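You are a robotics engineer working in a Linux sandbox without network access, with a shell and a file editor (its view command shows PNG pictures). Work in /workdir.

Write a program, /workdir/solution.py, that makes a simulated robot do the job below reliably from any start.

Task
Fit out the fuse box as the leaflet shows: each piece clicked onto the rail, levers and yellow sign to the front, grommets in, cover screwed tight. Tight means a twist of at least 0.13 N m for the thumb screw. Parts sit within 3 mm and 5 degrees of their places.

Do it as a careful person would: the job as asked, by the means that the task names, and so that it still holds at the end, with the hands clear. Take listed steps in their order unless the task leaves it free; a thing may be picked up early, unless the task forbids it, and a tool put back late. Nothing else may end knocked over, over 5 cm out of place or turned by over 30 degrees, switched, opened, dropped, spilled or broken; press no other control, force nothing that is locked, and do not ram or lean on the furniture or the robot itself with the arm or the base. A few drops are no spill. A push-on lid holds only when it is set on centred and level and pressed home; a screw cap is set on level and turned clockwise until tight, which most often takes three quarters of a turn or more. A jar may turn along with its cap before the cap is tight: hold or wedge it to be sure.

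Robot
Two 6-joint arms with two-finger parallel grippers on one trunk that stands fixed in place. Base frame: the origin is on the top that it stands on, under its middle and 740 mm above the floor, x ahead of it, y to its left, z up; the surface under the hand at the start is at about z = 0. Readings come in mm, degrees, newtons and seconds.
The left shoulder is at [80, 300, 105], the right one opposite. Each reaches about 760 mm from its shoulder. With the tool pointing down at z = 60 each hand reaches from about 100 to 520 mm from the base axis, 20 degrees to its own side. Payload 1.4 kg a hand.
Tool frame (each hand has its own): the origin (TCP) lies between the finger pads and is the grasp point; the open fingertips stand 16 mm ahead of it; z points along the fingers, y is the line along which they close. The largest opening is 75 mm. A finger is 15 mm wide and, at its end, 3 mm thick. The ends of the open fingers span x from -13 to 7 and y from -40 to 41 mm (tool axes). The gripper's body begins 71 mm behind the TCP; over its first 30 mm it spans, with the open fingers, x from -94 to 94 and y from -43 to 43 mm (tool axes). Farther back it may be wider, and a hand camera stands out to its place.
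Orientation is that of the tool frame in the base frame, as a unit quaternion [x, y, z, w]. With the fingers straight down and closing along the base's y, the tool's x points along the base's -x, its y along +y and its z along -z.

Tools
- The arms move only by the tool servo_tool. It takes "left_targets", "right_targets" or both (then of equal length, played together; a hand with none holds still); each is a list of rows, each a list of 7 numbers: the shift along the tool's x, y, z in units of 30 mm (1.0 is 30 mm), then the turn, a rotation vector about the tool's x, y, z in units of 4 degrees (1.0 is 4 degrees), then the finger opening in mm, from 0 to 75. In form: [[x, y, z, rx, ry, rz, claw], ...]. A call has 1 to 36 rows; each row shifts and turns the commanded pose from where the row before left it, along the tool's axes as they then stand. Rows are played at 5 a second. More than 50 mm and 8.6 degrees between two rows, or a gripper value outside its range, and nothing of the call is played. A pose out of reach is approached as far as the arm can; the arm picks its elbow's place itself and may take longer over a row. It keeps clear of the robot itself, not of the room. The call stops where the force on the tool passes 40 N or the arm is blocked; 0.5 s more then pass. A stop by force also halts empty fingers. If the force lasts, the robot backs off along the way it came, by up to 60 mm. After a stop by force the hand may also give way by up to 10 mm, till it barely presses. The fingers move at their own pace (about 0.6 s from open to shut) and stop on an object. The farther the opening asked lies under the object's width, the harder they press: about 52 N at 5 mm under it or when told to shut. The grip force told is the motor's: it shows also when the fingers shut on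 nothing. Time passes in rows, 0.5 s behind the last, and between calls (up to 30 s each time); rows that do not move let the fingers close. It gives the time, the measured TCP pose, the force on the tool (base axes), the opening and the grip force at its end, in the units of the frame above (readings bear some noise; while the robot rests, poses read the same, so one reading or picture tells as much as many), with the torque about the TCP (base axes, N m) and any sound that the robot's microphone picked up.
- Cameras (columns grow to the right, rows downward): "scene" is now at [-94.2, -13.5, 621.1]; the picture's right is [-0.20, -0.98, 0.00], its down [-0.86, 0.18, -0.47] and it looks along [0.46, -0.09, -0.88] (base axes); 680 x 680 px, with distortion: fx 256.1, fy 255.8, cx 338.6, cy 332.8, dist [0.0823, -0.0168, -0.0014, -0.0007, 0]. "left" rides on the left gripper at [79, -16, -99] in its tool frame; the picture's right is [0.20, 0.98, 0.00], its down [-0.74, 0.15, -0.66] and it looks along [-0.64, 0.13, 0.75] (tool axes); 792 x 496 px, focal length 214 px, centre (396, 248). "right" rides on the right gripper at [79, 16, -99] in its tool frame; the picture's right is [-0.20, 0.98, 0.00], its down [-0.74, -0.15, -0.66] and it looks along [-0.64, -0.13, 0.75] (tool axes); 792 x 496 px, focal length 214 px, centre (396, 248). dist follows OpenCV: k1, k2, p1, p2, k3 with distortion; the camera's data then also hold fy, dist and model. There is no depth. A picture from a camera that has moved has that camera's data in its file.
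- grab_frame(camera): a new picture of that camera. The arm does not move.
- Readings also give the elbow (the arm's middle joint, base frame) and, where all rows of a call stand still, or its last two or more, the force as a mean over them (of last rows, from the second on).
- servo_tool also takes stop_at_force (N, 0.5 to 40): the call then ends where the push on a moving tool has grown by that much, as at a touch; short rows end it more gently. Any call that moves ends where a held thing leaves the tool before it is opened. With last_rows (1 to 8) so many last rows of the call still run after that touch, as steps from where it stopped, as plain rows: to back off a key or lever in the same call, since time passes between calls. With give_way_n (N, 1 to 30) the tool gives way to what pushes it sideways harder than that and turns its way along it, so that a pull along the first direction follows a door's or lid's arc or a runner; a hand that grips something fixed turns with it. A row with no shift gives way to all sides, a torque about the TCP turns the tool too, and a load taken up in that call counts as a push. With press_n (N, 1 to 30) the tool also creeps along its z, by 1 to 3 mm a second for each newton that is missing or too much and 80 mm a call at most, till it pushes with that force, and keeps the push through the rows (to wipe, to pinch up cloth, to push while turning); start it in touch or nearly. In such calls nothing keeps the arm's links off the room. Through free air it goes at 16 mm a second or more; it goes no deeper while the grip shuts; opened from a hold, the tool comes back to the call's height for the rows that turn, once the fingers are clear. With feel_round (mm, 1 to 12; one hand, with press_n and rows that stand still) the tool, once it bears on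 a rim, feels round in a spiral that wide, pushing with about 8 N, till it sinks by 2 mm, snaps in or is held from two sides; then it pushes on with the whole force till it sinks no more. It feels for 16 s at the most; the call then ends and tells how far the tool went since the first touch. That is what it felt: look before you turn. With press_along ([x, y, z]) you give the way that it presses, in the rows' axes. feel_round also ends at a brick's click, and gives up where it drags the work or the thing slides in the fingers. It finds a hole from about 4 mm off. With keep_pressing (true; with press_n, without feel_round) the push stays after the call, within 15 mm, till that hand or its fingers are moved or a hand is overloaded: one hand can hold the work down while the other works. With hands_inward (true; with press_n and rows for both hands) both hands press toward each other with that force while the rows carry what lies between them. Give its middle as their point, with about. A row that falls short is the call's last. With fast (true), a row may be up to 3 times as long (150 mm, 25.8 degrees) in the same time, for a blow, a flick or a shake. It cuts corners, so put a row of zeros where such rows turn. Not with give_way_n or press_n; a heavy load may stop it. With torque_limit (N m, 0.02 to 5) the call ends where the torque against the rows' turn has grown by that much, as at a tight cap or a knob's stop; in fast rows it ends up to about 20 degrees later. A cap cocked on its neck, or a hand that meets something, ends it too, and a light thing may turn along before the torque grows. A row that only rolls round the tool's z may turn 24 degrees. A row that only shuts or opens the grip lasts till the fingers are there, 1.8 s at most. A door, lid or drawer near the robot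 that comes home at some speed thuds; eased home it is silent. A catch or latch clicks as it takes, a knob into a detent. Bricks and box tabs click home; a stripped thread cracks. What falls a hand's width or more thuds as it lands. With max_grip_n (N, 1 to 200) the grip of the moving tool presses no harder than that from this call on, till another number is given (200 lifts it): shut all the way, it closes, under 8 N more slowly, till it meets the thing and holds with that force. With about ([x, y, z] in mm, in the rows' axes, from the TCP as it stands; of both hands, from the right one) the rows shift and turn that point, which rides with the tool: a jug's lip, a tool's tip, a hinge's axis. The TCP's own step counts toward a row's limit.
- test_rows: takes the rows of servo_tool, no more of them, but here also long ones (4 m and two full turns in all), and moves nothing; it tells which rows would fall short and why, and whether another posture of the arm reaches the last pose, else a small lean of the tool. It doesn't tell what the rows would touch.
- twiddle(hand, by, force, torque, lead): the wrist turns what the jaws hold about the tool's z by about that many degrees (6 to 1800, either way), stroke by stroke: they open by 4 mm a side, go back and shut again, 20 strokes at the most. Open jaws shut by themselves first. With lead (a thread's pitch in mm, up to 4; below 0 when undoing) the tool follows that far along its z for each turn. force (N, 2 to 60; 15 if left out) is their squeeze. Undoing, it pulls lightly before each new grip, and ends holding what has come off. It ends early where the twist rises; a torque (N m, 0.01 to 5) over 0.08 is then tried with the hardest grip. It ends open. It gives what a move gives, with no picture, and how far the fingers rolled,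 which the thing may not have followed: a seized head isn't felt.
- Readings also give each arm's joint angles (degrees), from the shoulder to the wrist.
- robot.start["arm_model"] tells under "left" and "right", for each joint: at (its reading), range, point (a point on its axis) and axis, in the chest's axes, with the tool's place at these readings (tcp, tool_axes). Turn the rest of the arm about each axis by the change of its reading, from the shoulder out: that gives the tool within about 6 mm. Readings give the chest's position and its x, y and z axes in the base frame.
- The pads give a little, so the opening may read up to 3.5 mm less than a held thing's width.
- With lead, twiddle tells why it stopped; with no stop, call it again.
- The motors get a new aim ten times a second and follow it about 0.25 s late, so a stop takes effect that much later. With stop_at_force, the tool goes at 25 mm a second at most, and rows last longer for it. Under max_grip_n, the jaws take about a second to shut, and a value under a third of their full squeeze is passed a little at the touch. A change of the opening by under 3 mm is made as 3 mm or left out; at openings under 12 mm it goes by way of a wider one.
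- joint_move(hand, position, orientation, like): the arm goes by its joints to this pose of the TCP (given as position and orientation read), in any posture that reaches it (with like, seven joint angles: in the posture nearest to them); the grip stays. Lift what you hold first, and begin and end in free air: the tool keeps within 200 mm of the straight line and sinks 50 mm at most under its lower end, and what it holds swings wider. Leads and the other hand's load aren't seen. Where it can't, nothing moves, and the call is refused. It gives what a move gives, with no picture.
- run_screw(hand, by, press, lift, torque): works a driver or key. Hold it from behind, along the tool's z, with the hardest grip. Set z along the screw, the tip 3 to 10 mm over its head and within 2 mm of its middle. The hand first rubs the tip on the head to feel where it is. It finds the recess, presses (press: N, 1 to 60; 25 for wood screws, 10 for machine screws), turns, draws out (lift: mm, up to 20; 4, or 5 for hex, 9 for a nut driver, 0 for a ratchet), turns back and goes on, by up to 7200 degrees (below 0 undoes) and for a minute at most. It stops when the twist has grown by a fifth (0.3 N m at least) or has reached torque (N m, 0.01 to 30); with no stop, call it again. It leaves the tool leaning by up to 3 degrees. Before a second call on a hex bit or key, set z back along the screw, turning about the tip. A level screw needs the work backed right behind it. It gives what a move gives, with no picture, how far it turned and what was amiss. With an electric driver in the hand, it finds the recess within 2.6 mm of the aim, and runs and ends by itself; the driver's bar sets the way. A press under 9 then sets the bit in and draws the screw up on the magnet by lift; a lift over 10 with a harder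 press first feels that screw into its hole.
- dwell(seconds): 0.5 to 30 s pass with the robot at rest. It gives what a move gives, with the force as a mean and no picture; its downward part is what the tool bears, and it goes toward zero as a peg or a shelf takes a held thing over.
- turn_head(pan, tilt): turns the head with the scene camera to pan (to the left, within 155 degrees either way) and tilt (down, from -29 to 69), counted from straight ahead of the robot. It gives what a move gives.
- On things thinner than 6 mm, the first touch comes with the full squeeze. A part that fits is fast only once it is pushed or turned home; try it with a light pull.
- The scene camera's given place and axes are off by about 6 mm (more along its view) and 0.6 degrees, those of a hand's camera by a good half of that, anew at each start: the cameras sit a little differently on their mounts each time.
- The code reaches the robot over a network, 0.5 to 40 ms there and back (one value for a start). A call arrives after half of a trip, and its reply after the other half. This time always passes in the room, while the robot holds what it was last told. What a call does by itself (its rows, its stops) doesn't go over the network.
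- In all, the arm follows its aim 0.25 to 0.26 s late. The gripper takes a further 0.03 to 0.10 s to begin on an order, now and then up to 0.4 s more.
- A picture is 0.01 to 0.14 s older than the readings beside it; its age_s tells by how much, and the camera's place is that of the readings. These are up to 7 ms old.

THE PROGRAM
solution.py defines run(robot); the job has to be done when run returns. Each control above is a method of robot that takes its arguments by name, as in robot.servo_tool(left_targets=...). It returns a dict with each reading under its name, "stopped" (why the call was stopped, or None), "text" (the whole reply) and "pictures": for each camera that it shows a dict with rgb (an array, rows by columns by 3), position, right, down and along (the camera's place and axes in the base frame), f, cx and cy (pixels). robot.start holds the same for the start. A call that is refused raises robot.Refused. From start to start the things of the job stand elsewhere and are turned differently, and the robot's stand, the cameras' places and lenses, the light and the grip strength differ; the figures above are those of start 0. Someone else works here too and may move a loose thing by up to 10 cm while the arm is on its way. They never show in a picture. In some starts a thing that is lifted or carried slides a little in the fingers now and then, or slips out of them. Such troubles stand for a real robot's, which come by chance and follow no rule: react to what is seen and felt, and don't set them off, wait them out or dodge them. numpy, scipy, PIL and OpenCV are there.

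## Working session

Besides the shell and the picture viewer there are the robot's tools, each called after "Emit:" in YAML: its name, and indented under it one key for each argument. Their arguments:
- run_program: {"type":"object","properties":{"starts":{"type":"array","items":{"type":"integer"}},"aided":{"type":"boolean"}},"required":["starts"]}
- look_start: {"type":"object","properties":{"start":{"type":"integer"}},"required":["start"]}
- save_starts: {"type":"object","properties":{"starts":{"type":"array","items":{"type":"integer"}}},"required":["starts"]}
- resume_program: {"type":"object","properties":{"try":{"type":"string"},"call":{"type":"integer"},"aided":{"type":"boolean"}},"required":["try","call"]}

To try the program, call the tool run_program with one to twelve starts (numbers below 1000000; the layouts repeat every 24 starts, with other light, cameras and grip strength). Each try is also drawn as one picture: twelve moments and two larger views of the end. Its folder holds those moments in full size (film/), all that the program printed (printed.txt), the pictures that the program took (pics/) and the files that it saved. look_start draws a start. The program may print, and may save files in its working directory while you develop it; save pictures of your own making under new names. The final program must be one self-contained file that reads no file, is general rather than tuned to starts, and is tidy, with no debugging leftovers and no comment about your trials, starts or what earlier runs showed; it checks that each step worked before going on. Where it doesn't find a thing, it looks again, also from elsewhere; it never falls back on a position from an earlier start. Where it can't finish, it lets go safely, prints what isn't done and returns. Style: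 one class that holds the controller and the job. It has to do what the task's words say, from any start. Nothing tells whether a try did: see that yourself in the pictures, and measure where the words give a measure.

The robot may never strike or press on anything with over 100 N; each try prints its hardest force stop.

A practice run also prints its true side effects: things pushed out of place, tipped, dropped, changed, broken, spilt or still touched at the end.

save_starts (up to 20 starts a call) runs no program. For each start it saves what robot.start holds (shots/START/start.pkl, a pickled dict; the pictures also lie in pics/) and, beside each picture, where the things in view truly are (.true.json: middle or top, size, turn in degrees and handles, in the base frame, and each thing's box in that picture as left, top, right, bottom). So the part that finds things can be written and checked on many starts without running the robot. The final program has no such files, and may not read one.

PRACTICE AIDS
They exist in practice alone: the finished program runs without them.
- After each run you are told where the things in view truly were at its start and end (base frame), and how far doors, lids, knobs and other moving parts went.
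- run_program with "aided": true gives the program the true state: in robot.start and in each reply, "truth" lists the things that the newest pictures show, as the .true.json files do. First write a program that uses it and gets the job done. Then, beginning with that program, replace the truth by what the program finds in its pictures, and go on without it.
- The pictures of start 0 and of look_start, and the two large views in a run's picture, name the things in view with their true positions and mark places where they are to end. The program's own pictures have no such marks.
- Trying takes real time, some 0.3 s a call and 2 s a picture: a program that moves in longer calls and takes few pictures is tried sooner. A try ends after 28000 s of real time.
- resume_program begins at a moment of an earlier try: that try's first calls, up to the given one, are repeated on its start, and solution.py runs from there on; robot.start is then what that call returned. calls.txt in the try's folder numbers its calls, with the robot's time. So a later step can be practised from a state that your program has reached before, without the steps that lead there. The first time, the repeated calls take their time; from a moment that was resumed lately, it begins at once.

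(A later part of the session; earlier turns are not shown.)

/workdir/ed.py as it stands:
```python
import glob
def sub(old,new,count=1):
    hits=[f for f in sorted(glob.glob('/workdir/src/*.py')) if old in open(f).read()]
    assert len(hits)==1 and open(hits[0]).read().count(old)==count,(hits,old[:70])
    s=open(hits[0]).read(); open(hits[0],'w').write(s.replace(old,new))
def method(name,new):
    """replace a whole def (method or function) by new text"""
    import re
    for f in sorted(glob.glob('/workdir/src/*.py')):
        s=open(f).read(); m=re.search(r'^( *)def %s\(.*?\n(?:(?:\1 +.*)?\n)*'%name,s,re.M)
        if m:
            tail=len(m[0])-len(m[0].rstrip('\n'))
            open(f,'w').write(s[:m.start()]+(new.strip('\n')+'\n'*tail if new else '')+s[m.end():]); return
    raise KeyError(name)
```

Emit:
run_program:
  starts: [20,4,13,12,10,5,6,19,15,2]
  aided: true

```text
start 20: the program ran to its end; ended at 1859 s after 1252 calls; force stops 0; side effects: none; picture: runs/035_start20/film.png
truly, at the start (base frame, mm): cable grommet middle [259.0, -66.0, 13.0], turned -73.0 degrees; cable grommet middle [460.0, -74.0, 13.0], turned -55.0 degrees; fuse box cover middle [372.0, 87.0, 10.0], turned -2.0 degrees; isolator middle [417.0, 662.0, 18.0], turned 58.0 degrees; trip switch middle [397.0, 559.0, 18.0], turned 79.0 degrees; cooker trip middle [280.0, 601.0, 9.0], turned 68.0 degrees; ring trip middle [55.0, 636.0, 9.0], turned 56.0 degrees; heater trip middle [231.0, 723.0, 9.0], turned 70.0 degrees; shed trip middle [412.0, 457.0, 9.0], turned 9.0 degrees; lighting trip middle [440.0, 827.0, 9.0], turned 32.0 degrees; lighting trip middle [158.0, 828.0, 9.0], turned 155.0 degrees; blanking piece middle [329.0, 837.0,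 9.0], turned 7.0 degrees; thumb screw middle [92.0, 92.0, 10.0], turned -138.0 degrees; thumb screw middle [176.0, -115.0, 10.0], turned 150.0 degrees; leaflet middle [584.0, 394.0, 133.0], turned -89.0 degrees
truly, at the end (base frame, mm): fuse box cover middle [286.0, 351.0, 80.0], turned -90.0 degrees; isolator middle [285.0, 269.0, 55.0], turned -90.0 degrees; trip switch middle [285.0, 305.0, 55.0], turned -90.0 degrees; thumb screw middle [128.0, 111.0, 10.0], turned -119.0 degrees; thumb screw middle [176.0, -115.0, 10.0], turned 150.0 degrees
trip did not stay as it was set down. | the purple ring trip did not stay as it was set down. | the blue heater trip did not stay as it was set down. x2 | the black shed trip slipped out. | the green lighting trip did not stay as it was set down. | 983 t1431 DRAG green lighting trip [403.4 812.1] [ -65.  -112.6] lean  | the green lighting trip did not stay as it was set down. | the blanking piece slipped out. | the thumb screw is not where it was. x2 | the hand is held up. | Stopped: it found no way there; nothing moved. | While standing clear: the hand did not arrive. | 1251 t1859 END cpu 292

start 4: the program ran to its end; ended at 1765 s after 1036 calls; force stops 1, the hardest at 40 N; side effects: none; picture: runs/035_start4/film.png
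truly, at the start (base frame, mm): cable grommet middle [317.0, -79.0, 13.0], turned -64.0 degrees; cable grommet middle [376.0, -119.0, 13.0], turned -58.0 degrees; fuse box cover middle [236.0, 59.0, 10.0], turned 7.0 degrees; isolator middle [536.0, 690.0, 18.0], turned -35.0 degrees; trip switch middle [0.0, 601.0, 18.0], turned 74.0 degrees; cooker trip middle [348.0, 870.0, 9.0], turned -3.0 degrees; ring trip middle [120.0, 750.0, 9.0], turned -165.0 degrees; heater trip middle [396.0, 550.0, 35.0], turned 74.0 degrees; shed trip middle [248.0, 665.0, 9.0], turned -151.0 degrees; lighting trip middle [385.0, 683.0, 9.0], turned -58.0 degrees; lighting trip middle [422.0, 457.0, 9.0], turned 25.0 degrees; blanking piece middle [236.0, 811.0, 31.0], turned 17.0 degrees; thumb screw middle [220.0, -63.0, 19.0], turned -90.0 degrees; thumb screw middle [220.0, -117.0, 19.0], turned -90.0 degrees; leaflet middle [579.0, 400.0, 133.0], turned -90.0 degrees
truly, at the end (base frame, mm): cable grommet middle [359.0, 410.0, 56.0], turned 91.0 degrees; cable grommet middle [358.0, 290.0, 56.0], turned -90.0 degrees; fuse box cover middle [284.0, 351.0, 80.0], turned -90.0 degrees; isolator middle [285.0, 269.0, 55.0], turned -90.0 degrees; trip switch middle [285.0, 305.0, 55.0], turned -90.0 degrees; cooker trip middle [285.0, 332.0, 55.0], turned -90.0 degrees; ring trip middle [285.0, 350.0, 55.0], turned -90.0 degrees; heater trip middle [285.0, 368.0, 55.0], turned -90.0 degrees; shed trip middle [285.0, 386.0, 55.0], turned -89.0 degrees; lighting trip middle [285.0, 404.0, 55.0], turned -90.0 degrees; lighting trip middle [285.0, 422.0, 55.0], turned -90.0 degrees; blanking piece middle [285.0, 440.0, 51.0], turned 90.0 degrees; thumb screw middle [285.0, 218.0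, 79.0], turned -85.0 degrees
153 t273 DRAG red isolator [505.2 723.3] [-77.9 -45. ] lean 40 ytilt 0 | the yellow trip switch is not where it was. | the purple ring trip did not stay as it was set down. | the cover slipped out. | the screw does not find its thread. | the thumb screw did not stay as it was set down. | The fuse box is fitted out. | 1036 t1765 END cpu 188

start 13: the program ran to its end; ended at 1253 s after 765 calls; force stops 0; side effects: none; picture: runs/035_start13/film.png
truly, at the start (base frame, mm): cable grommet middle [301.0, -96.0, 13.0], turned 1.0 degrees; cable grommet middle [356.0, -81.0, 13.0], turned 98.0 degrees; fuse box cover middle [315.0, 91.0, 10.0], turned 2.0 degrees; isolator middle [409.0, 600.0, 18.0], turned -147.0 degrees; trip switch middle [410.0, 839.0, 18.0], turned 174.0 degrees; cooker trip middle [102.0, 747.0, 9.0], turned -50.0 degrees; ring trip middle [305.0, 635.0, 9.0], turned 150.0 degrees; heater trip middle [294.0, 745.0, 9.0], turned -94.0 degrees; shed trip middle [24.0, 549.0, 9.0], turned -20.0 degrees; lighting trip middle [156.0, 576.0, 9.0], turned 175.0 degrees; lighting trip middle [434.0, 468.0, 9.0], turned -174.0 degrees; blanking piece middle [206.0, 874.0, 9.0], turned 21.0 degrees; thumb screw middle [220.0, -63.0, 19.0], turned -90.0 degrees; thumb screw middle [190.0, -102.0, 10.0], turned 58.0 degrees; leaflet middle [579.0, 400.0, 133.0], turned -90.0 degrees
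truly, at the end (base frame, mm): fuse box cover middle [286.0, 350.0, 80.0], turned -90.0 degrees; isolator middle [285.0, 269.0, 55.0], turned -90.0 degrees; trip switch middle [285.0, 305.0, 55.0], turned -90.0 degrees; cooker trip middle [285.0, 332.0, 55.0], turned -90.0 degrees; ring trip middle [285.0, 350.0, 55.0], turned -90.0 degrees; thumb screw middle [278.0, 147.0, 10.0], turned -45.0 degrees
the green lighting trip did not stay as it was set down. | 652 t1093 DRAG thumb screw [ 176.  -115.6] [-24.7  24.7] lean 0 ytilt  | Stopped: row 2 steps farther than a row can; nothing moved. | 764 t1253 END cpu 165

start 12: the program ran to its end; ended at 1906 s after 1188 calls; force stops 0; side effects: fb screw1 on the floor; picture: runs/035_start12/film.png
truly, at the start (base frame, mm): cable grommet middle [130.0, -120.0, 13.0], turned -104.0 degrees; cable grommet middle [339.0, -100.0, 13.0], turned -131.0 degrees; fuse box cover middle [356.0, 42.0, 10.0], turned 2.0 degrees; isolator middle [55.0, 502.0, 18.0], turned 175.0 degrees; trip switch middle [410.0, 787.0, 18.0], turned -132.0 degrees; cooker trip middle [52.0, 717.0, 9.0], turned 119.0 degrees; ring trip middle [193.0, 644.0, 9.0], turned 79.0 degrees; heater trip middle [250.0, 552.0, 9.0], turned -172.0 degrees; shed trip middle [171.0, 803.0, 35.0], turned -143.0 degrees; lighting trip middle [369.0, 433.0, 9.0], turned -13.0 degrees; lighting trip middle [388.0, 666.0, 9.0], turned 165.0 degrees; blanking piece middle [367.0, 556.0, 9.0], turned -3.0 degrees; thumb screw middle [194.0, -117.0, 10.0], turned 78.0 degrees; thumb screw middle [170.0, -167.0, 19.0], turned -90.0 degrees; leaflet middle [529.0, 350.0, 133.0], turned -90.0 degrees
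truly, at the end (base frame, mm): fuse box cover middle [235.0, 301.0, 80.0], turned -89.0 degrees; isolator middle [235.0, 219.0, 55.0], turned -90.0 degrees; trip switch middle [235.0, 255.0, 55.0], turned -90.0 degrees; cooker trip middle [235.0, 282.0, 55.0], turned -90.0 degrees; ring trip middle [235.0, 300.0, 55.0], turned -90.0 degrees; heater trip middle [235.0, 318.0, 55.0], turned -90.0 degrees; shed trip middle [235.0, 336.0, 55.0], turned -90.0 degrees; lighting trip middle [235.0, 372.0, 55.0], turned -90.0 degrees; lighting trip middle [235.0, 354.0, 55.0], turned -90.0 degrees; blanking piece middle [235.0, 390.0, 51.0], turned -90.0 degrees; thumb screw middle [215.0, 525.0, 9.0], turned -131.0 degrees; thumb screw middle [-573.0, 1149.0, -730.0], turned 168.0 degrees; leaflet middle [529.0, 350.0, 133.0], turned -90.0 degrees
as. | the black shed trip did not stay as it was set down. | [611] heard: pop | the green lighting trip did not stay as it was set down. x2 | the blanking piece does not click in. | the hand is held up. | the hand did not arrive. | the thumb screw did not stay as it was set down. | the thumb screw slipped out. | [962] heard: thud, thud, thud, thud | 988 t1591 DRAG thumb screw [ 197.  -135.6] [ 0. 60.] lean 0 ytilt 0.00 | the screw does not find its thread. | the thumb screw is not where it was. | the hand is held up. | the hand did not arrive. | Stopped: no more tries. | 1188 t1906 END cpu 313

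start 10: the program ran to its end; ended at 1251 s after 296 calls; force stops 0; side effects: none; picture: runs/035_start10/film.png
truly, at the start (base frame, mm): cable grommet middle [257.0, -163.0, 13.0], turned -82.0 degrees; cable grommet middle [362.0, -165.0, 13.0], turned -85.0 degrees; fuse box cover middle [294.0, 3.0, 10.0], turned -5.0 degrees; isolator middle [329.0, 535.0, 18.0], turned -132.0 degrees; trip switch middle [454.0, 637.0, 18.0], turned 111.0 degrees; cooker trip middle [190.0, 607.0, 9.0], turned -65.0 degrees; ring trip middle [23.0, 548.0, 9.0], turned -19.0 degrees; heater trip middle [358.0, 770.0, 9.0], turned 39.0 degrees; shed trip middle [28.0, 688.0, 9.0], turned 128.0 degrees; lighting trip middle [390.0, 349.0, 9.0], turned -52.0 degrees; lighting trip middle [181.0, 521.0, 9.0], turned 62.0 degrees; blanking piece middle [133.0, 814.0, 9.0], turned 3.0 degrees; thumb screw middle [170.0, -113.0, 19.0], turned -90.0 degrees; thumb screw middle [170.0, -167.0, 19.0], turned -90.0 degrees; leaflet middle [529.0, 350.0, 133.0], turned -90.0 degrees
truly, at the end (base frame, mm): cable grommet middle [257.0, -163.0, 13.0], turned -82.0 degrees; cable grommet middle [362.0, -165.0, 13.0], turned -85.0 degrees; fuse box cover middle [294.0, 3.0, 10.0], turned -5.0 degrees; trip switch middle [454.0, 637.0, 18.0], turned 111.0 degrees; cooker trip middle [190.0, 607.0, 9.0], turned -65.0 degrees; ring trip middle [23.0, 548.0, 9.0], turned -19.0 degrees; heater trip middle [358.0, 770.0, 9.0], turned 39.0 degrees; shed trip middle [28.0, 688.0, 9.0], turned 128.0 degrees; lighting trip middle [390.0, 349.0, 9.0], turned -52.0 degrees; lighting trip middle [181.0, 521.0, 9.0], turned 62.0 degrees; blanking piece middle [133.0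, 814.0, 9.0], turned 3.0 degrees; thumb screw middle [170.0, -113.0, 19.0], turned -90.0 degrees; thumb screw middle [170.0, -167.0, 19.0], turned -90.0 degrees; leaflet middle [529.0, 350.0, 133.0], turned -90.0 degrees
the cable grommet is not where it was. | no cable grommet is to be seen. x6 | the cable grommet is not where it was. | Stopped: no more tries. | 296 t1251 END cpu 667

start 5: the program ran to its end; ended at 686 s after 363 calls; force stops 0; side effects: none; picture: runs/035_start5/film.png
truly, at the start (base frame, mm): cable grommet middle [199.0, -675.0, 13.0], turned -82.0 degrees; cable grommet middle [325.0, -784.0, 13.0], turned -21.0 degrees; fuse box cover middle [386.0, -635.0, 10.0], turned 3.0 degrees; isolator middle [410.0, -367.0, 18.0], turned -177.0 degrees; trip switch middle [409.0, -265.0, 18.0], turned 0.0 degrees; cooker trip middle [114.0, -154.0, 9.0], turned -136.0 degrees; ring trip middle [439.0, 133.0, 9.0], turned 40.0 degrees; heater trip middle [216.0, 141.0, 9.0], turned 74.0 degrees; shed trip middle [288.0, -83.0, 9.0], turned 124.0 degrees; lighting trip middle [322.0, 170.0, 9.0], turned 170.0 degrees; lighting trip middle [119.0, 9.0, 9.0], turned -80.0 degrees; blanking piece middle [435.0, -40.0, 9.0], turned 113.0 degrees; thumb screw middle [220.0, -763.0, 19.0], turned -90.0 degrees; thumb screw middle [220.0, -817.0, 19.0], turned -90.0 degrees; leaflet middle [568.0, -314.0, 133.0], turned -92.0 degrees
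truly, at the end (base frame, mm): cable grommet middle [358.0, -410.0, 56.0], turned -90.0 degrees; fuse box cover middle [386.0, -635.0, 10.0], turned 3.0 degrees; isolator middle [285.0, -431.0, 55.0], turned -90.0 degrees; trip switch middle [285.0, -395.0, 55.0], turned -90.0 degrees; cooker trip middle [137.0, -134.0, 9.0], turned -173.0 degrees; ring trip middle [439.0, 133.0, 9.0], turned 40.0 degrees; heater trip middle [216.0, 141.0, 9.0], turned 74.0 degrees; shed trip middle [288.0, -83.0, 9.0], turned 124.0 degrees; lighting trip middle [322.0, 170.0, 9.0], turned 170.0 degrees; lighting trip middle [119.0, 9.0, 9.0], turned -80.0 degrees; blanking piece middle [435.0, -40.0, 9.0], turned 113.0 degrees; thumb screw middle [220.0, -763.0, 19.0], turned -90.0 degrees; thumb screw middle [220.0, -817.0, 19.0], turned -90.0 degrees
the cable grommet is not where it was. | the hand is held up. | the red isolator is not where it was. | the hand did not arrive. x3 | the hand is held up. x2 | the hand did not arrive. x2 | the hand is held up. | Stopped: no more tries. | While standing clear: the hand did not arrive. | 363 t686 END cpu 164

start 6: the program ran to its end; ended at 1832 s after 979 calls; force stops 2, the hardest at 48 N; side effects: none; picture: runs/035_start6/film.png
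truly, at the start (base frame, mm): cable grommet middle [295.0, -101.0, 13.0], turned -75.0 degrees; cable grommet middle [396.0, -80.0, 13.0], turned -121.0 degrees; fuse box cover middle [374.0, 72.0, 10.0], turned 3.0 degrees; isolator middle [201.0, 654.0, 18.0], turned -9.0 degrees; trip switch middle [410.0, 650.0, 18.0], turned -103.0 degrees; cooker trip middle [542.0, 718.0, 9.0], turned -60.0 degrees; ring trip middle [298.0, 592.0, 9.0], turned -1.0 degrees; heater trip middle [179.0, 872.0, 9.0], turned 142.0 degrees; shed trip middle [45.0, 676.0, 9.0], turned 58.0 degrees; lighting trip middle [72.0, 490.0, 9.0], turned 96.0 degrees; lighting trip middle [425.0, 516.0, 9.0], turned -7.0 degrees; blanking piece middle [350.0, 828.0, 9.0], turned -86.0 degrees; thumb screw middle [220.0, -63.0, 19.0], turned -90.0 degrees; thumb screw middle [220.0, -117.0, 19.0], turned -90.0 degrees; leaflet middle [579.0, 415.0, 133.0], turned -90.0 degrees
truly, at the end (base frame, mm): fuse box cover middle [284.0, 351.0, 80.0], turned -90.0 degrees; isolator middle [285.0, 269.0, 55.0], turned -90.0 degrees; trip switch middle [285.0, 305.0, 55.0], turned -90.0 degrees; cooker trip middle [285.0, 332.0, 55.0], turned -90.0 degrees; ring trip middle [285.0, 350.0, 55.0], turned -90.0 degrees; heater trip middle [285.0, 368.0, 55.0], turned -90.0 degrees; shed trip middle [285.0, 386.0, 55.0], turned -90.0 degrees; lighting trip middle [285.0, 404.0, 55.0], turned -90.0 degrees; lighting trip middle [285.0, 422.0, 55.0], turned -90.0 degrees; blanking piece middle [285.0, 440.0, 51.0], turned -90.0 degrees; thumb screw middle [285.0, 482.0, 78.0], turned 5.0 degrees; thumb screw middle [285.0, 218.0, 79.0], turned -120.0 degrees
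the cable grommet is not where it was. | the cable grommet is out of reach. | the cable grommet is not where it was. x2 | no free way for the arm. | something has been moved. | the black shed trip did not stay as it was set down. | The fuse box is fitted out. | 979 t1832 END cpu 218

start 19: the program ran to its end; ended at 758 s after 420 calls; force stops 0; side effects: none; picture: runs/035_start19/film.png
truly, at the start (base frame, mm): cable grommet middle [292.0, -89.0, 13.0], turned -128.0 degrees; cable grommet middle [374.0, -95.0, 13.0], turned -18.0 degrees; fuse box cover middle [318.0, 85.0, 10.0], turned 4.0 degrees; isolator middle [406.0, 622.0, 18.0], turned -63.0 degrees; trip switch middle [493.0, 747.0, 18.0], turned -98.0 degrees; cooker trip middle [389.0, 860.0, 9.0], turned -81.0 degrees; ring trip middle [97.0, 785.0, 9.0], turned -134.0 degrees; heater trip middle [369.0, 748.0, 9.0], turned -39.0 degrees; shed trip middle [206.0, 845.0, 35.0], turned -26.0 degrees; lighting trip middle [142.0, 624.0, 9.0], turned -99.0 degrees; lighting trip middle [431.0, 459.0, 9.0], turned -152.0 degrees; blanking piece middle [246.0, 738.0, 31.0], turned -94.0 degrees; thumb screw middle [220.0, -63.0, 19.0], turned -90.0 degrees; thumb screw middle [220.0, -117.0, 19.0], turned -90.0 degrees; leaflet middle [579.0, 400.0, 133.0], turned -90.0 degrees
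truly, at the end (base frame, mm): cable grommet middle [358.0, 290.0, 56.0], turned -91.0 degrees; fuse box cover middle [318.0, 85.0, 10.0], turned 4.0 degrees; isolator middle [285.0, 269.0, 55.0], turned -90.0 degrees; trip switch middle [285.0, 305.0, 55.0], turned -90.0 degrees; shed trip middle [206.0, 845.0, 35.0], turned -26.0 degrees; lighting trip middle [142.0, 624.0, 9.0], turned -99.0 degrees; lighting trip middle [431.0, 459.0, 9.0], turned -152.0 degrees; blanking piece middle [246.0, 738.0, 31.0], turned -94.0 degrees; thumb screw middle [220.0, -63.0, 19.0], turned -90.0 degrees; thumb screw middle [220.0, -117.0, 19.0], turned -90.0 degrees
the red isolator is not where it was. | 146 t283 DRAG yellow trip switch [501.1 775.5] [ -65.  -112.6] lean 44 | 203 t377 DRAG orange cooker trip [387.  887.6] [-30.3 -17.5] lean 44 y | the blue heater trip did not stay as it was set down. | the black shed trip is not where it was. x8 | Stopped: no more tries. | 420 t758 END cpu 160

start 15: the program ran to its end; ended at 1863 s after 1023 calls; force stops 0; side effects: none; picture: runs/035_start15/film.png
truly, at the start (base frame, mm): cable grommet middle [431.0, -66.0, 13.0], turned -68.0 degrees; cable grommet middle [374.0, -112.0, 13.0], turned -123.0 degrees; fuse box cover middle [225.0, 88.0, 10.0], turned 1.0 degrees; isolator middle [423.0, 537.0, 18.0], turned 1.0 degrees; trip switch middle [143.0, 471.0, 18.0], turned -172.0 degrees; cooker trip middle [458.0, 648.0, 9.0], turned -2.0 degrees; ring trip middle [424.0, 349.0, 9.0], turned 64.0 degrees; heater trip middle [99.0, 824.0, 9.0], turned -72.0 degrees; shed trip middle [312.0, 582.0, 9.0], turned 92.0 degrees; lighting trip middle [136.0, 691.0, 9.0], turned 149.0 degrees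; lighting trip middle [252.0, 678.0, 9.0], turned 4.0 degrees; blanking piece middle [350.0, 772.0, 9.0], turned -98.0 degrees; thumb screw middle [220.0, -63.0, 19.0], turned -90.0 degrees; thumb screw middle [248.0, -100.0, 10.0], turned -46.0 degrees; leaflet middle [584.0, 374.0, 133.0], turned -91.0 degrees
truly, at the end (base frame, mm): fuse box cover middle [285.0, 351.0, 80.0], turned -90.0 degrees; isolator middle [285.0, 269.0, 55.0], turned -90.0 degrees; trip switch middle [285.0, 305.0, 55.0], turned -90.0 degrees; cooker trip middle [285.0, 332.0, 55.0], turned -90.0 degrees; ring trip middle [285.0, 350.0, 55.0], turned -90.0 degrees; heater trip middle [285.0, 368.0, 55.0], turned -90.0 degrees; shed trip middle [285.0, 386.0, 55.0], turned -90.0 degrees; lighting trip middle [285.0, 404.0, 55.0], turned -90.0 degrees; lighting trip middle [285.0, 422.0, 55.0], turned -90.0 degrees; thumb screw middle [285.0, 482.0, 78.0], turned -173.0 degrees; thumb screw middle [285.0, 218.0, 79.0], turned 101.0 degrees
the hand is held up. | the orange cooker trip did not stay as it was set down. | the purple ring trip slipped out. | the blue heater trip slipped out. | the black shed trip did not stay as it was set down. | the green lighting trip slipped out. x2 | the green lighting trip did not stay as it was set down. | the green lighting trip is not where it was. | the green lighting trip did not stay as it was set down. | 737 t1256 DRAG thumb screw [236.4 -83.4] [15.5 58. ] lean 4 ytilt 0.00 | The fuse box is fitted out. | 1023 t1863 END cpu 222

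start 2: the program ran to its end; ended at 914 s after 555 calls; force stops 0; side effects: none; picture: runs/035_start2/film.png
truly, at the start (base frame, mm): cable grommet middle [331.0, -112.0, 13.0], turned 63.0 degrees; cable grommet middle [280.0, -120.0, 13.0], turned -117.0 degrees; fuse box cover middle [349.0, 54.0, 10.0], turned -3.0 degrees; isolator middle [306.0, 580.0, 18.0], turned 180.0 degrees; trip switch middle [268.0, 853.0, 18.0], turned -97.0 degrees; cooker trip middle [65.0, 717.0, 9.0], turned 69.0 degrees; ring trip middle [60.0, 514.0, 9.0], turned 118.0 degrees; heater trip middle [347.0, 802.0, 9.0], turned 150.0 degrees; shed trip middle [201.0, 675.0, 9.0], turned 154.0 degrees; lighting trip middle [473.0, 777.0, 9.0], turned 104.0 degrees; lighting trip middle [449.0, 663.0, 9.0], turned -131.0 degrees; blanking piece middle [312.0, 669.0, 31.0], turned -115.0 degrees; thumb screw middle [220.0, -63.0, 19.0], turned -90.0 degrees; thumb screw middle [220.0, -117.0, 19.0], turned -90.0 degrees; leaflet middle [490.0, 384.0, 133.0], turned -88.0 degrees
truly, at the end (base frame, mm): cable grommet middle [358.0, 410.0, 56.0], turned -90.0 degrees; cable grommet middle [358.0, 290.0, 56.0], turned -90.0 degrees; fuse box cover middle [349.0, 54.0, 10.0], turned -3.0 degrees; isolator middle [285.0, 269.0, 55.0], turned -90.0 degrees; trip switch middle [285.0, 305.0, 55.0], turned -90.0 degrees; cooker trip middle [285.0, 332.0, 55.0], turned -90.0 degrees; ring trip middle [285.0, 350.0, 55.0], turned -90.0 degrees; heater trip middle [285.0, 368.0, 55.0], turned -90.0 degrees; shed trip middle [285.0, 386.0, 55.0], turned -90.0 degrees; lighting trip middle [473.0, 777.0, 9.0], turned 104.0 degrees; lighting trip middle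 [285.0, 404.0, 55.0], turned -90.0 degrees; blanking piece middle [312.0, 669.0, 31.0], turned -115.0 degrees; thumb screw middle [220.0, -63.0, 19.0], turned -90.0 degrees; thumb screw middle [220.0, -117.0, 19.0], turned -90.0 degrees; leaflet middle [490.0, 384.0, 133.0], turned -88.0 degrees
the yellow trip switch slipped out. | the orange cooker trip did not stay as it was set down. | the purple ring trip did not stay as it was set down. | the black shed trip did not stay as it was set down. | the black shed trip slipped out. | the black shed trip did not stay as it was set down. | 500 t818 DRAG green lighting trip [480.4 693. ] [-30.3  17.5] lean 20  | 552 t908 DRAG green lighting trip [488.8 748.8] [-45.  -77.9] lean 36  | Stopped: row 18 steps farther than a row can; nothing moved. | 554 t914 END cpu 142
```

```bash
cd /workdir
grep -h -B1 'did not stay as' runs/035_start*/log.txt | grep ' see ' | cut -c1-185 | head -32
```

```text
165 t289 #34 see cable grommet False 0.00 moved [0. 0. 0. 0. 0. 0.] facing 0.0 TRUE [378.0, 281.0, 13.0] y-2 t0 err [ 8.3 -2.   1.2]
291 t459 #49 see red isolator False 0.81 moved [ 0.  0.  0.  0.  0. -0.] facing 0.9 TRUE [79.0, 634.0, 35.0] y-20 t0 err [ 4.4 -3.4  3.2]
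495 t784 #81 see purple ring trip False 0.92 moved [ 0. -0.  0. -0.  0.  0.] facing 8.7 TRUE [189.0, 688.0, 35.0] y-129 t0 err [ 5.8 -2.7  3. ]
590 t938 #96 see black shed trip False 0.79 moved [0. 0. 0. 0. 0. 0.] facing 2.4 TRUE [147.0, 707.0, 35.0] y-75 t0 err [ 4.3 -1.6  3.3]
638 t1014 #103 see green lighting trip False 0.91 moved [ 0.  0.  0.  0.  0. -0.] facing 16.7 TRUE [311.0, 620.0, 35.0] y-174 t0 err [ 5.6 -2.   2.9]
708 t1127 #113 see green lighting trip False 0.93 moved [ 0.  0. -0.  0.  0.  0.] facing 7.1 TRUE [270.0, 580.0, 35.0] y-157 t0 err [ 6.9 -2.7  3. ]
941 t1461 #141 see thumb screw False 0.00 moved [-0.  0.  0. -0.  0.  0.] facing 0.0 TRUE [196.0, 683.0, 10.0] y-68 t91 err [10.  29.4  8.9]
428 t753 #65 see green lighting trip False 0.92 moved [ 0.  0.  0.  0. -0.  0.] facing 33.3 TRUE [197.0, 666.0, 35.0] y-137 t0 err [-4.4 -1.4 -0.3]
258 t496 #50 see orange cooker trip False 0.92 moved [ 0.  0.  0. -0.  0. -0.] facing 6.0 TRUE [147.0, 495.0, 35.0] y-164 t0 err [-3.   5.6  0.6]
433 t770 #76 see black shed trip False 0.93 moved [ 0.  0.  0. -0. -0.  0.] facing 59.6 TRUE [205.0, 569.0, 35.0] y-154 t0 err [-2.5  4.5  0.9]
527 t932 #92 see green lighting trip False 0.92 moved [-0.  0.  0.  0. -0. -0.] facing 5.7 TRUE [96.0, 626.0, 35.0] y-128 t0 err [-2.9  4.6  0.6]
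596 t1046 #105 see green lighting trip False 0.94 moved [ 0.  0.  0.  0. -0. -0.] facing 5.9 TRUE [261.0, 620.0, 35.0] y-155 t0 err [-4.9  5.3  0.5]
346 t604 #58 see blue heater trip False 0.72 moved [ 0. -0.  0. -0.  0.  0.] facing 16.3 TRUE [1.0, 586.0, 35.0] y-18 t0 err [ 4.1 -7.8  1.1]
261 t450 #47 see orange cooker trip False 0.69 moved [-0.  0.  0. -0.  0.  0.] facing 12.5 TRUE [53.0, 666.0, 35.0] y-33 t0 err [ 7.6  6.1 -0.8]
307 t524 #54 see purple ring trip False 0.93 moved [ 0.  0.  0.  0. -0. -0.] facing 5.6 TRUE [105.0, 560.0, 35.0] y-158 t0 err [ 9.3  6.6 -0.5]
415 t691 #69 see black shed trip False 0.90 moved [ 0.  0.  0.  0.  0. -0.] facing 26.8 TRUE [203.0, 626.0, 35.0] y-150 t0 err [ 9.4  5.1 -1. ]
474 t778 #80 see black shed trip False 0.78 moved [ 0.  0. -0. -0. -0. -0.] facing 13.4 TRUE [263.0, 584.0, 35.0] y-169 t0 err [8.7 4.5 1.2]
536 t753 #76 see red isolator False 0.91 moved [ 0.  0.  0.  0. -0.  0.] facing 0.9 TRUE [135.0, 503.0, 35.0] y-165 t0 err [-7.7  6.1  0.2]
668 t960 #94 see orange cooker trip False 0.81 moved [0. 0. 0. 0. 0. 0.] facing 7.5 TRUE [240.0, 621.0, 35.0] y-147 t0 err [-5.   4.  -0.4]
737 t1062 #104 see purple ring trip False 0.84 moved [-0. -0. -0.  0. -0. -0.] facing 16.8 TRUE [54.0, 569.0, 35.0] y-135 t0 err [-5.4  6.9  0.6]
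786 t1129 #111 see blue heater trip False 0.86 moved [ 0. -0. -0. -0.  0.  0.] facing 9.9 TRUE [138.0, 605.0, 9.0] y172 t90 err [-8.2  6.4 -1. ]
811 t1169 #116 see blue heater trip False 0.82 moved [ 0.  0.  0.  0. -0.  0.] facing 2.5 TRUE [166.0, 611.0, 35.0] y-159 t0 err [-4.8  4.5  0.5]
958 t1392 #137 see green lighting trip False 0.92 moved [ 0.  0. -0.  0. -0. -0.] facing 10.5 TRUE [198.0, 687.0, 35.0] y-118 t0 err [-5.6  5.1  0.2]
1032 t1510 #149 see green lighting trip False 0.91 moved [ 0.  0.  0. -0.  0. -0.] facing 3.5 TRUE [212.0, 609.0, 35.0] y-156 t0 err [-5.   4.4  0.7]
375 t621 #63 see purple ring trip False 0.88 moved [ 0.  0.  0.  0. -0.  0.] facing 28.3 TRUE [92.0, 702.0, 35.0] y-74 t0 err [-2.5 11.6  0.4]
814 t1258 #111 see thumb screw False 0.00 moved [-0. -0.  0.  0. -0. -0.] facing 0.0 TRUE [172.0, -117.0, 10.0] y16 t91 err [ 2.  14.9 13.2]
518 t940 #94 see black shed trip False 0.64 moved [ 0. -0. -0. -0.  0.  0.] facing 20.5 TRUE [7.0, 699.0, 35.0] y-69 t0 err [-3.7  0.5 -2. ]
```

```bash
cd /workdir && wc -l src/*.py harness.py off.py ed.py && cat src/1_geometry.py
```

```text
   172 src/1_geometry.py
   310 src/2_shapes.py
   270 src/3_vision.py
   917 src/4_class.py
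   262 src/5_job.py
   140 harness.py
    28 off.py
    14 ed.py
  2113 total
"""Fits out the fuse box: grommets, rail pieces, cover and thumb screws.

Things are known by their shapes and found by matching those shapes to the edges
in the cameras' pictures. The box serves as a target for calibrating the arms. A
planner chooses grasps, and sets a thing down on the bench for a new grasp where
no single grasp takes it to its place.

Lengths are in mm and angles in degrees; poses are 4 x 4 matrices. The box's frame
has x to the right, y to the back and z up, with its origin on the bench.
"""
import functools
import itertools
from types import SimpleNamespace as Record

import cv2
import numpy as np
from numpy.linalg import inv, norm
from scipy.optimize import least_squares
from scipy.sparse.csgraph import dijkstra
from scipy.spatial import ConvexHull, cKDTree
from scipy.spatial.transform import Rotation

X, Y, Z = 0, 1, 2


# ---------------------------------------------------------------- rigid motions

def shift(x=0.0, y=0.0, z=0.0):
    offset = np.stack(np.broadcast_arrays(x, y, z), -1)
    pose = np.zeros(offset.shape[:-1] + (4, 4)) + np.eye(4)
    pose[..., :3, 3] = offset
    return pose


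def turn(axis, angle):
    angle = np.radians(angle)
    i, j = (axis + 1) % 3, (axis + 2) % 3
    pose = np.zeros(np.shape(angle) + (4, 4)) + np.eye(4)
    pose[..., i, i] = pose[..., j, j] = np.cos(angle)
    pose[..., j, i], pose[..., i, j] = np.sin(angle), -np.sin(angle)
    return pose


def from_vector(vector):
    """The pose with this shift and rotation vector."""
    vector = np.asarray(vector, float)
    pose = shift(*vector.T[:3])
    pose[..., :3, :3] = Rotation.from_rotvec(np.radians(vector[..., 3:])).as_matrix()
    return pose


def to_vector(pose):
    rotation = np.degrees(Rotation.from_matrix(pose[..., :3, :3]).as_rotvec())
    return np.concatenate([pose[..., :3, 3], rotation], -1)


def carry(pose, points):
    """Points moved by a pose, or by each of many."""
    points = np.asarray(points)
    if points.ndim == 1:
        return pose[..., :3, :3] @ points + pose[..., :3, 3]
    return points @ np.swapaxes(pose[..., :3, :3], -1, -2) + pose[..., None, :3, 3]


def apart(a, b):
    """Distance and angle between poses."""
    step = to_vector(inv(a) @ b)
    return norm(step[..., :3], axis=-1), norm(step[..., 3:], axis=-1)


def about(point, motion):
    return shift(*point) @ motion @ shift(*-np.asarray(point))


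def grid(*ranges):
    return np.array(list(itertools.product(*ranges)), float)


def unit(vectors):
    return vectors / np.maximum(norm(vectors, axis=-1, keepdims=True), 1e-9)


def within(points, others, radius):
    """Which points lie near one of the others."""
    return cKDTree(others).query(points)[0] < radius if len(others) else np.zeros(len(points), bool)


def densest(points, radius, weights=None):
    """Marks the points in the fullest ball of this radius."""
    if not len(points):
        return np.zeros(0, bool)
    near = norm(points[::len(points) // 200 + 1, None] - points, axis=2) < radius
    return near[np.argmax(near.sum(1) if weights is None else near @ weights)]


def rectangle(points, votes, angle):
    """The rectangle round the origin, turned by an angle, that holds most votes."""
    steps = np.arange(-1500, 1501, 10)
    total = np.histogram2d(*carry(turn(Z, -angle), points)[:, :2].T, [steps] * 2, weights=votes)[0]
    total, zero = np.pad(total.cumsum(0).cumsum(1), (1, 0)), len(steps) // 2
    ends = [[zero - 10, zero + 10], [zero - 10, zero + 10]]
    for axis in (X, Y) * 3:
        low, high = ends[1 - axis]
        strip = total.take(high, 1 - axis) - total.take(low, 1 - axis)
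        ends[axis] = [zero - strip[zero::-1].argmin(), zero + strip[zero:].argmax()]
    (left, right), (front, back) = steps[ends]
    return Record(pose=turn(Z, angle), reach=np.array([right, back, -left, -front]), votes=np.ptp(strip[ends[Y]]))


# ---------------------------------------------------------------- the arms

SIDE = {'left': 1, 'right': -1}
BASE = {hand: np.array([60.0, 300.0 * side, 0.0]) for hand, side in SIDE.items()}
JOINTS = ((Z, (0, 0, 0), 0), (Y, (20, 0, 105), 0), (Y, (0, 0, 264), -90),
          (Y, (245, 0, 60), -90), (X, (0, 0, -74), 0), (Z, (0, 0, 0), 0))
FLANGE = shift(-44, 0, -166.3) @ turn(Y, 180)
LOWEST = np.array([-140, -75, 24, -88, -88, -118])
HIGHEST = np.array([140, 115, 172, 88, 88, 118])
MASSES = ((1, 1.2, (0, 0, 132)), (2, 1.0, (125, 0, 50)), (3, 0.45, (0, 0, -55)),
          (4, 0.4, (0, 0, -10)), (6, 0.7, (-40, 0, -95)))
SAG = np.array([0, 0.06, 0, 0.52, 1.1, 0])          # degrees per N m, unseen by the motors
STIFFNESS = np.array([1.5, 1.5, 1.5, 0.18, 0.18, 0.18])     # N m per degree


def links(hand, q):
    """The frames of the six joints and of the tool."""
    q, frame, frames = np.asarray(q, float), shift(*BASE[hand]), []
    for k, (axis, place, rest) in enumerate(JOINTS):
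        frame = frame @ shift(*place) @ turn(axis, q[..., k] + rest)
        frames.append(frame)
    return frames + [frame @ FLANGE]


def forward(hand, q):
    return links(hand, q)[-1]


def inverse(hand, pose):
    """Joint angles for tool poses, and the room left to the nearest joint limit."""
    wrist = pose @ inv(FLANGE)
    x, y, z = np.moveaxis(wrist[..., :3, 3] - BASE[hand], -1, 0)
    swing = np.arctan2(y, x)
    rest = turn(Z, -np.degrees(swing)) @ wrist
    pitch = np.arctan2(rest[..., 0, 2], rest[..., 2, 2])
    out, up = np.hypot(x, y) + 74 * np.sin(pitch) - 20, z + 74 * np.cos(pitch) - 105
    upper, fore = 264, np.hypot(245, 60)
    bend = np.arccos(np.clip((out ** 2 + up ** 2 - upper ** 2 - fore ** 2) / (2 * upper * fore), -1, 1))
    shoulder = np.arctan2(out, up) - np.arctan2(fore * np.sin(bend), upper + fore * np.cos(bend))
    elbow = bend + np.arctan2(60, 245)
    q = np.degrees(np.stack([swing, shoulder, elbow, pitch + np.pi - shoulder - elbow,
                             np.arcsin(np.clip(-rest[..., 1, 2], -1, 1)),
                             np.arctan2(rest[..., 1, 0], rest[..., 1, 1])], -1))
    q = (q + 180) % 360 - 180
    return q, np.minimum(q - LOWEST, HIGHEST - q).min(-1)


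def leg(start, goal):
    """Joint angles along a straight line in joint space."""
    return np.linspace(start, goal, int(abs(goal - start).max()) + 2)


def joint_torques(frames, point, force):
    return np.stack([(np.cross(point - frame[..., :3, 3], force) * frame[..., :3, axis]).sum(-1)
                     for frame, (axis, _, _) in zip(frames, JOINTS)], -1) / 1000


def sag(hand, q):
    frames = links(hand, q)
    return SAG * sum(joint_torques(frames, carry(frames[link], place), (0, 0, -9.81 * mass))
                     * (np.arange(6) <= link) for link, mass, place in MASSES)
```

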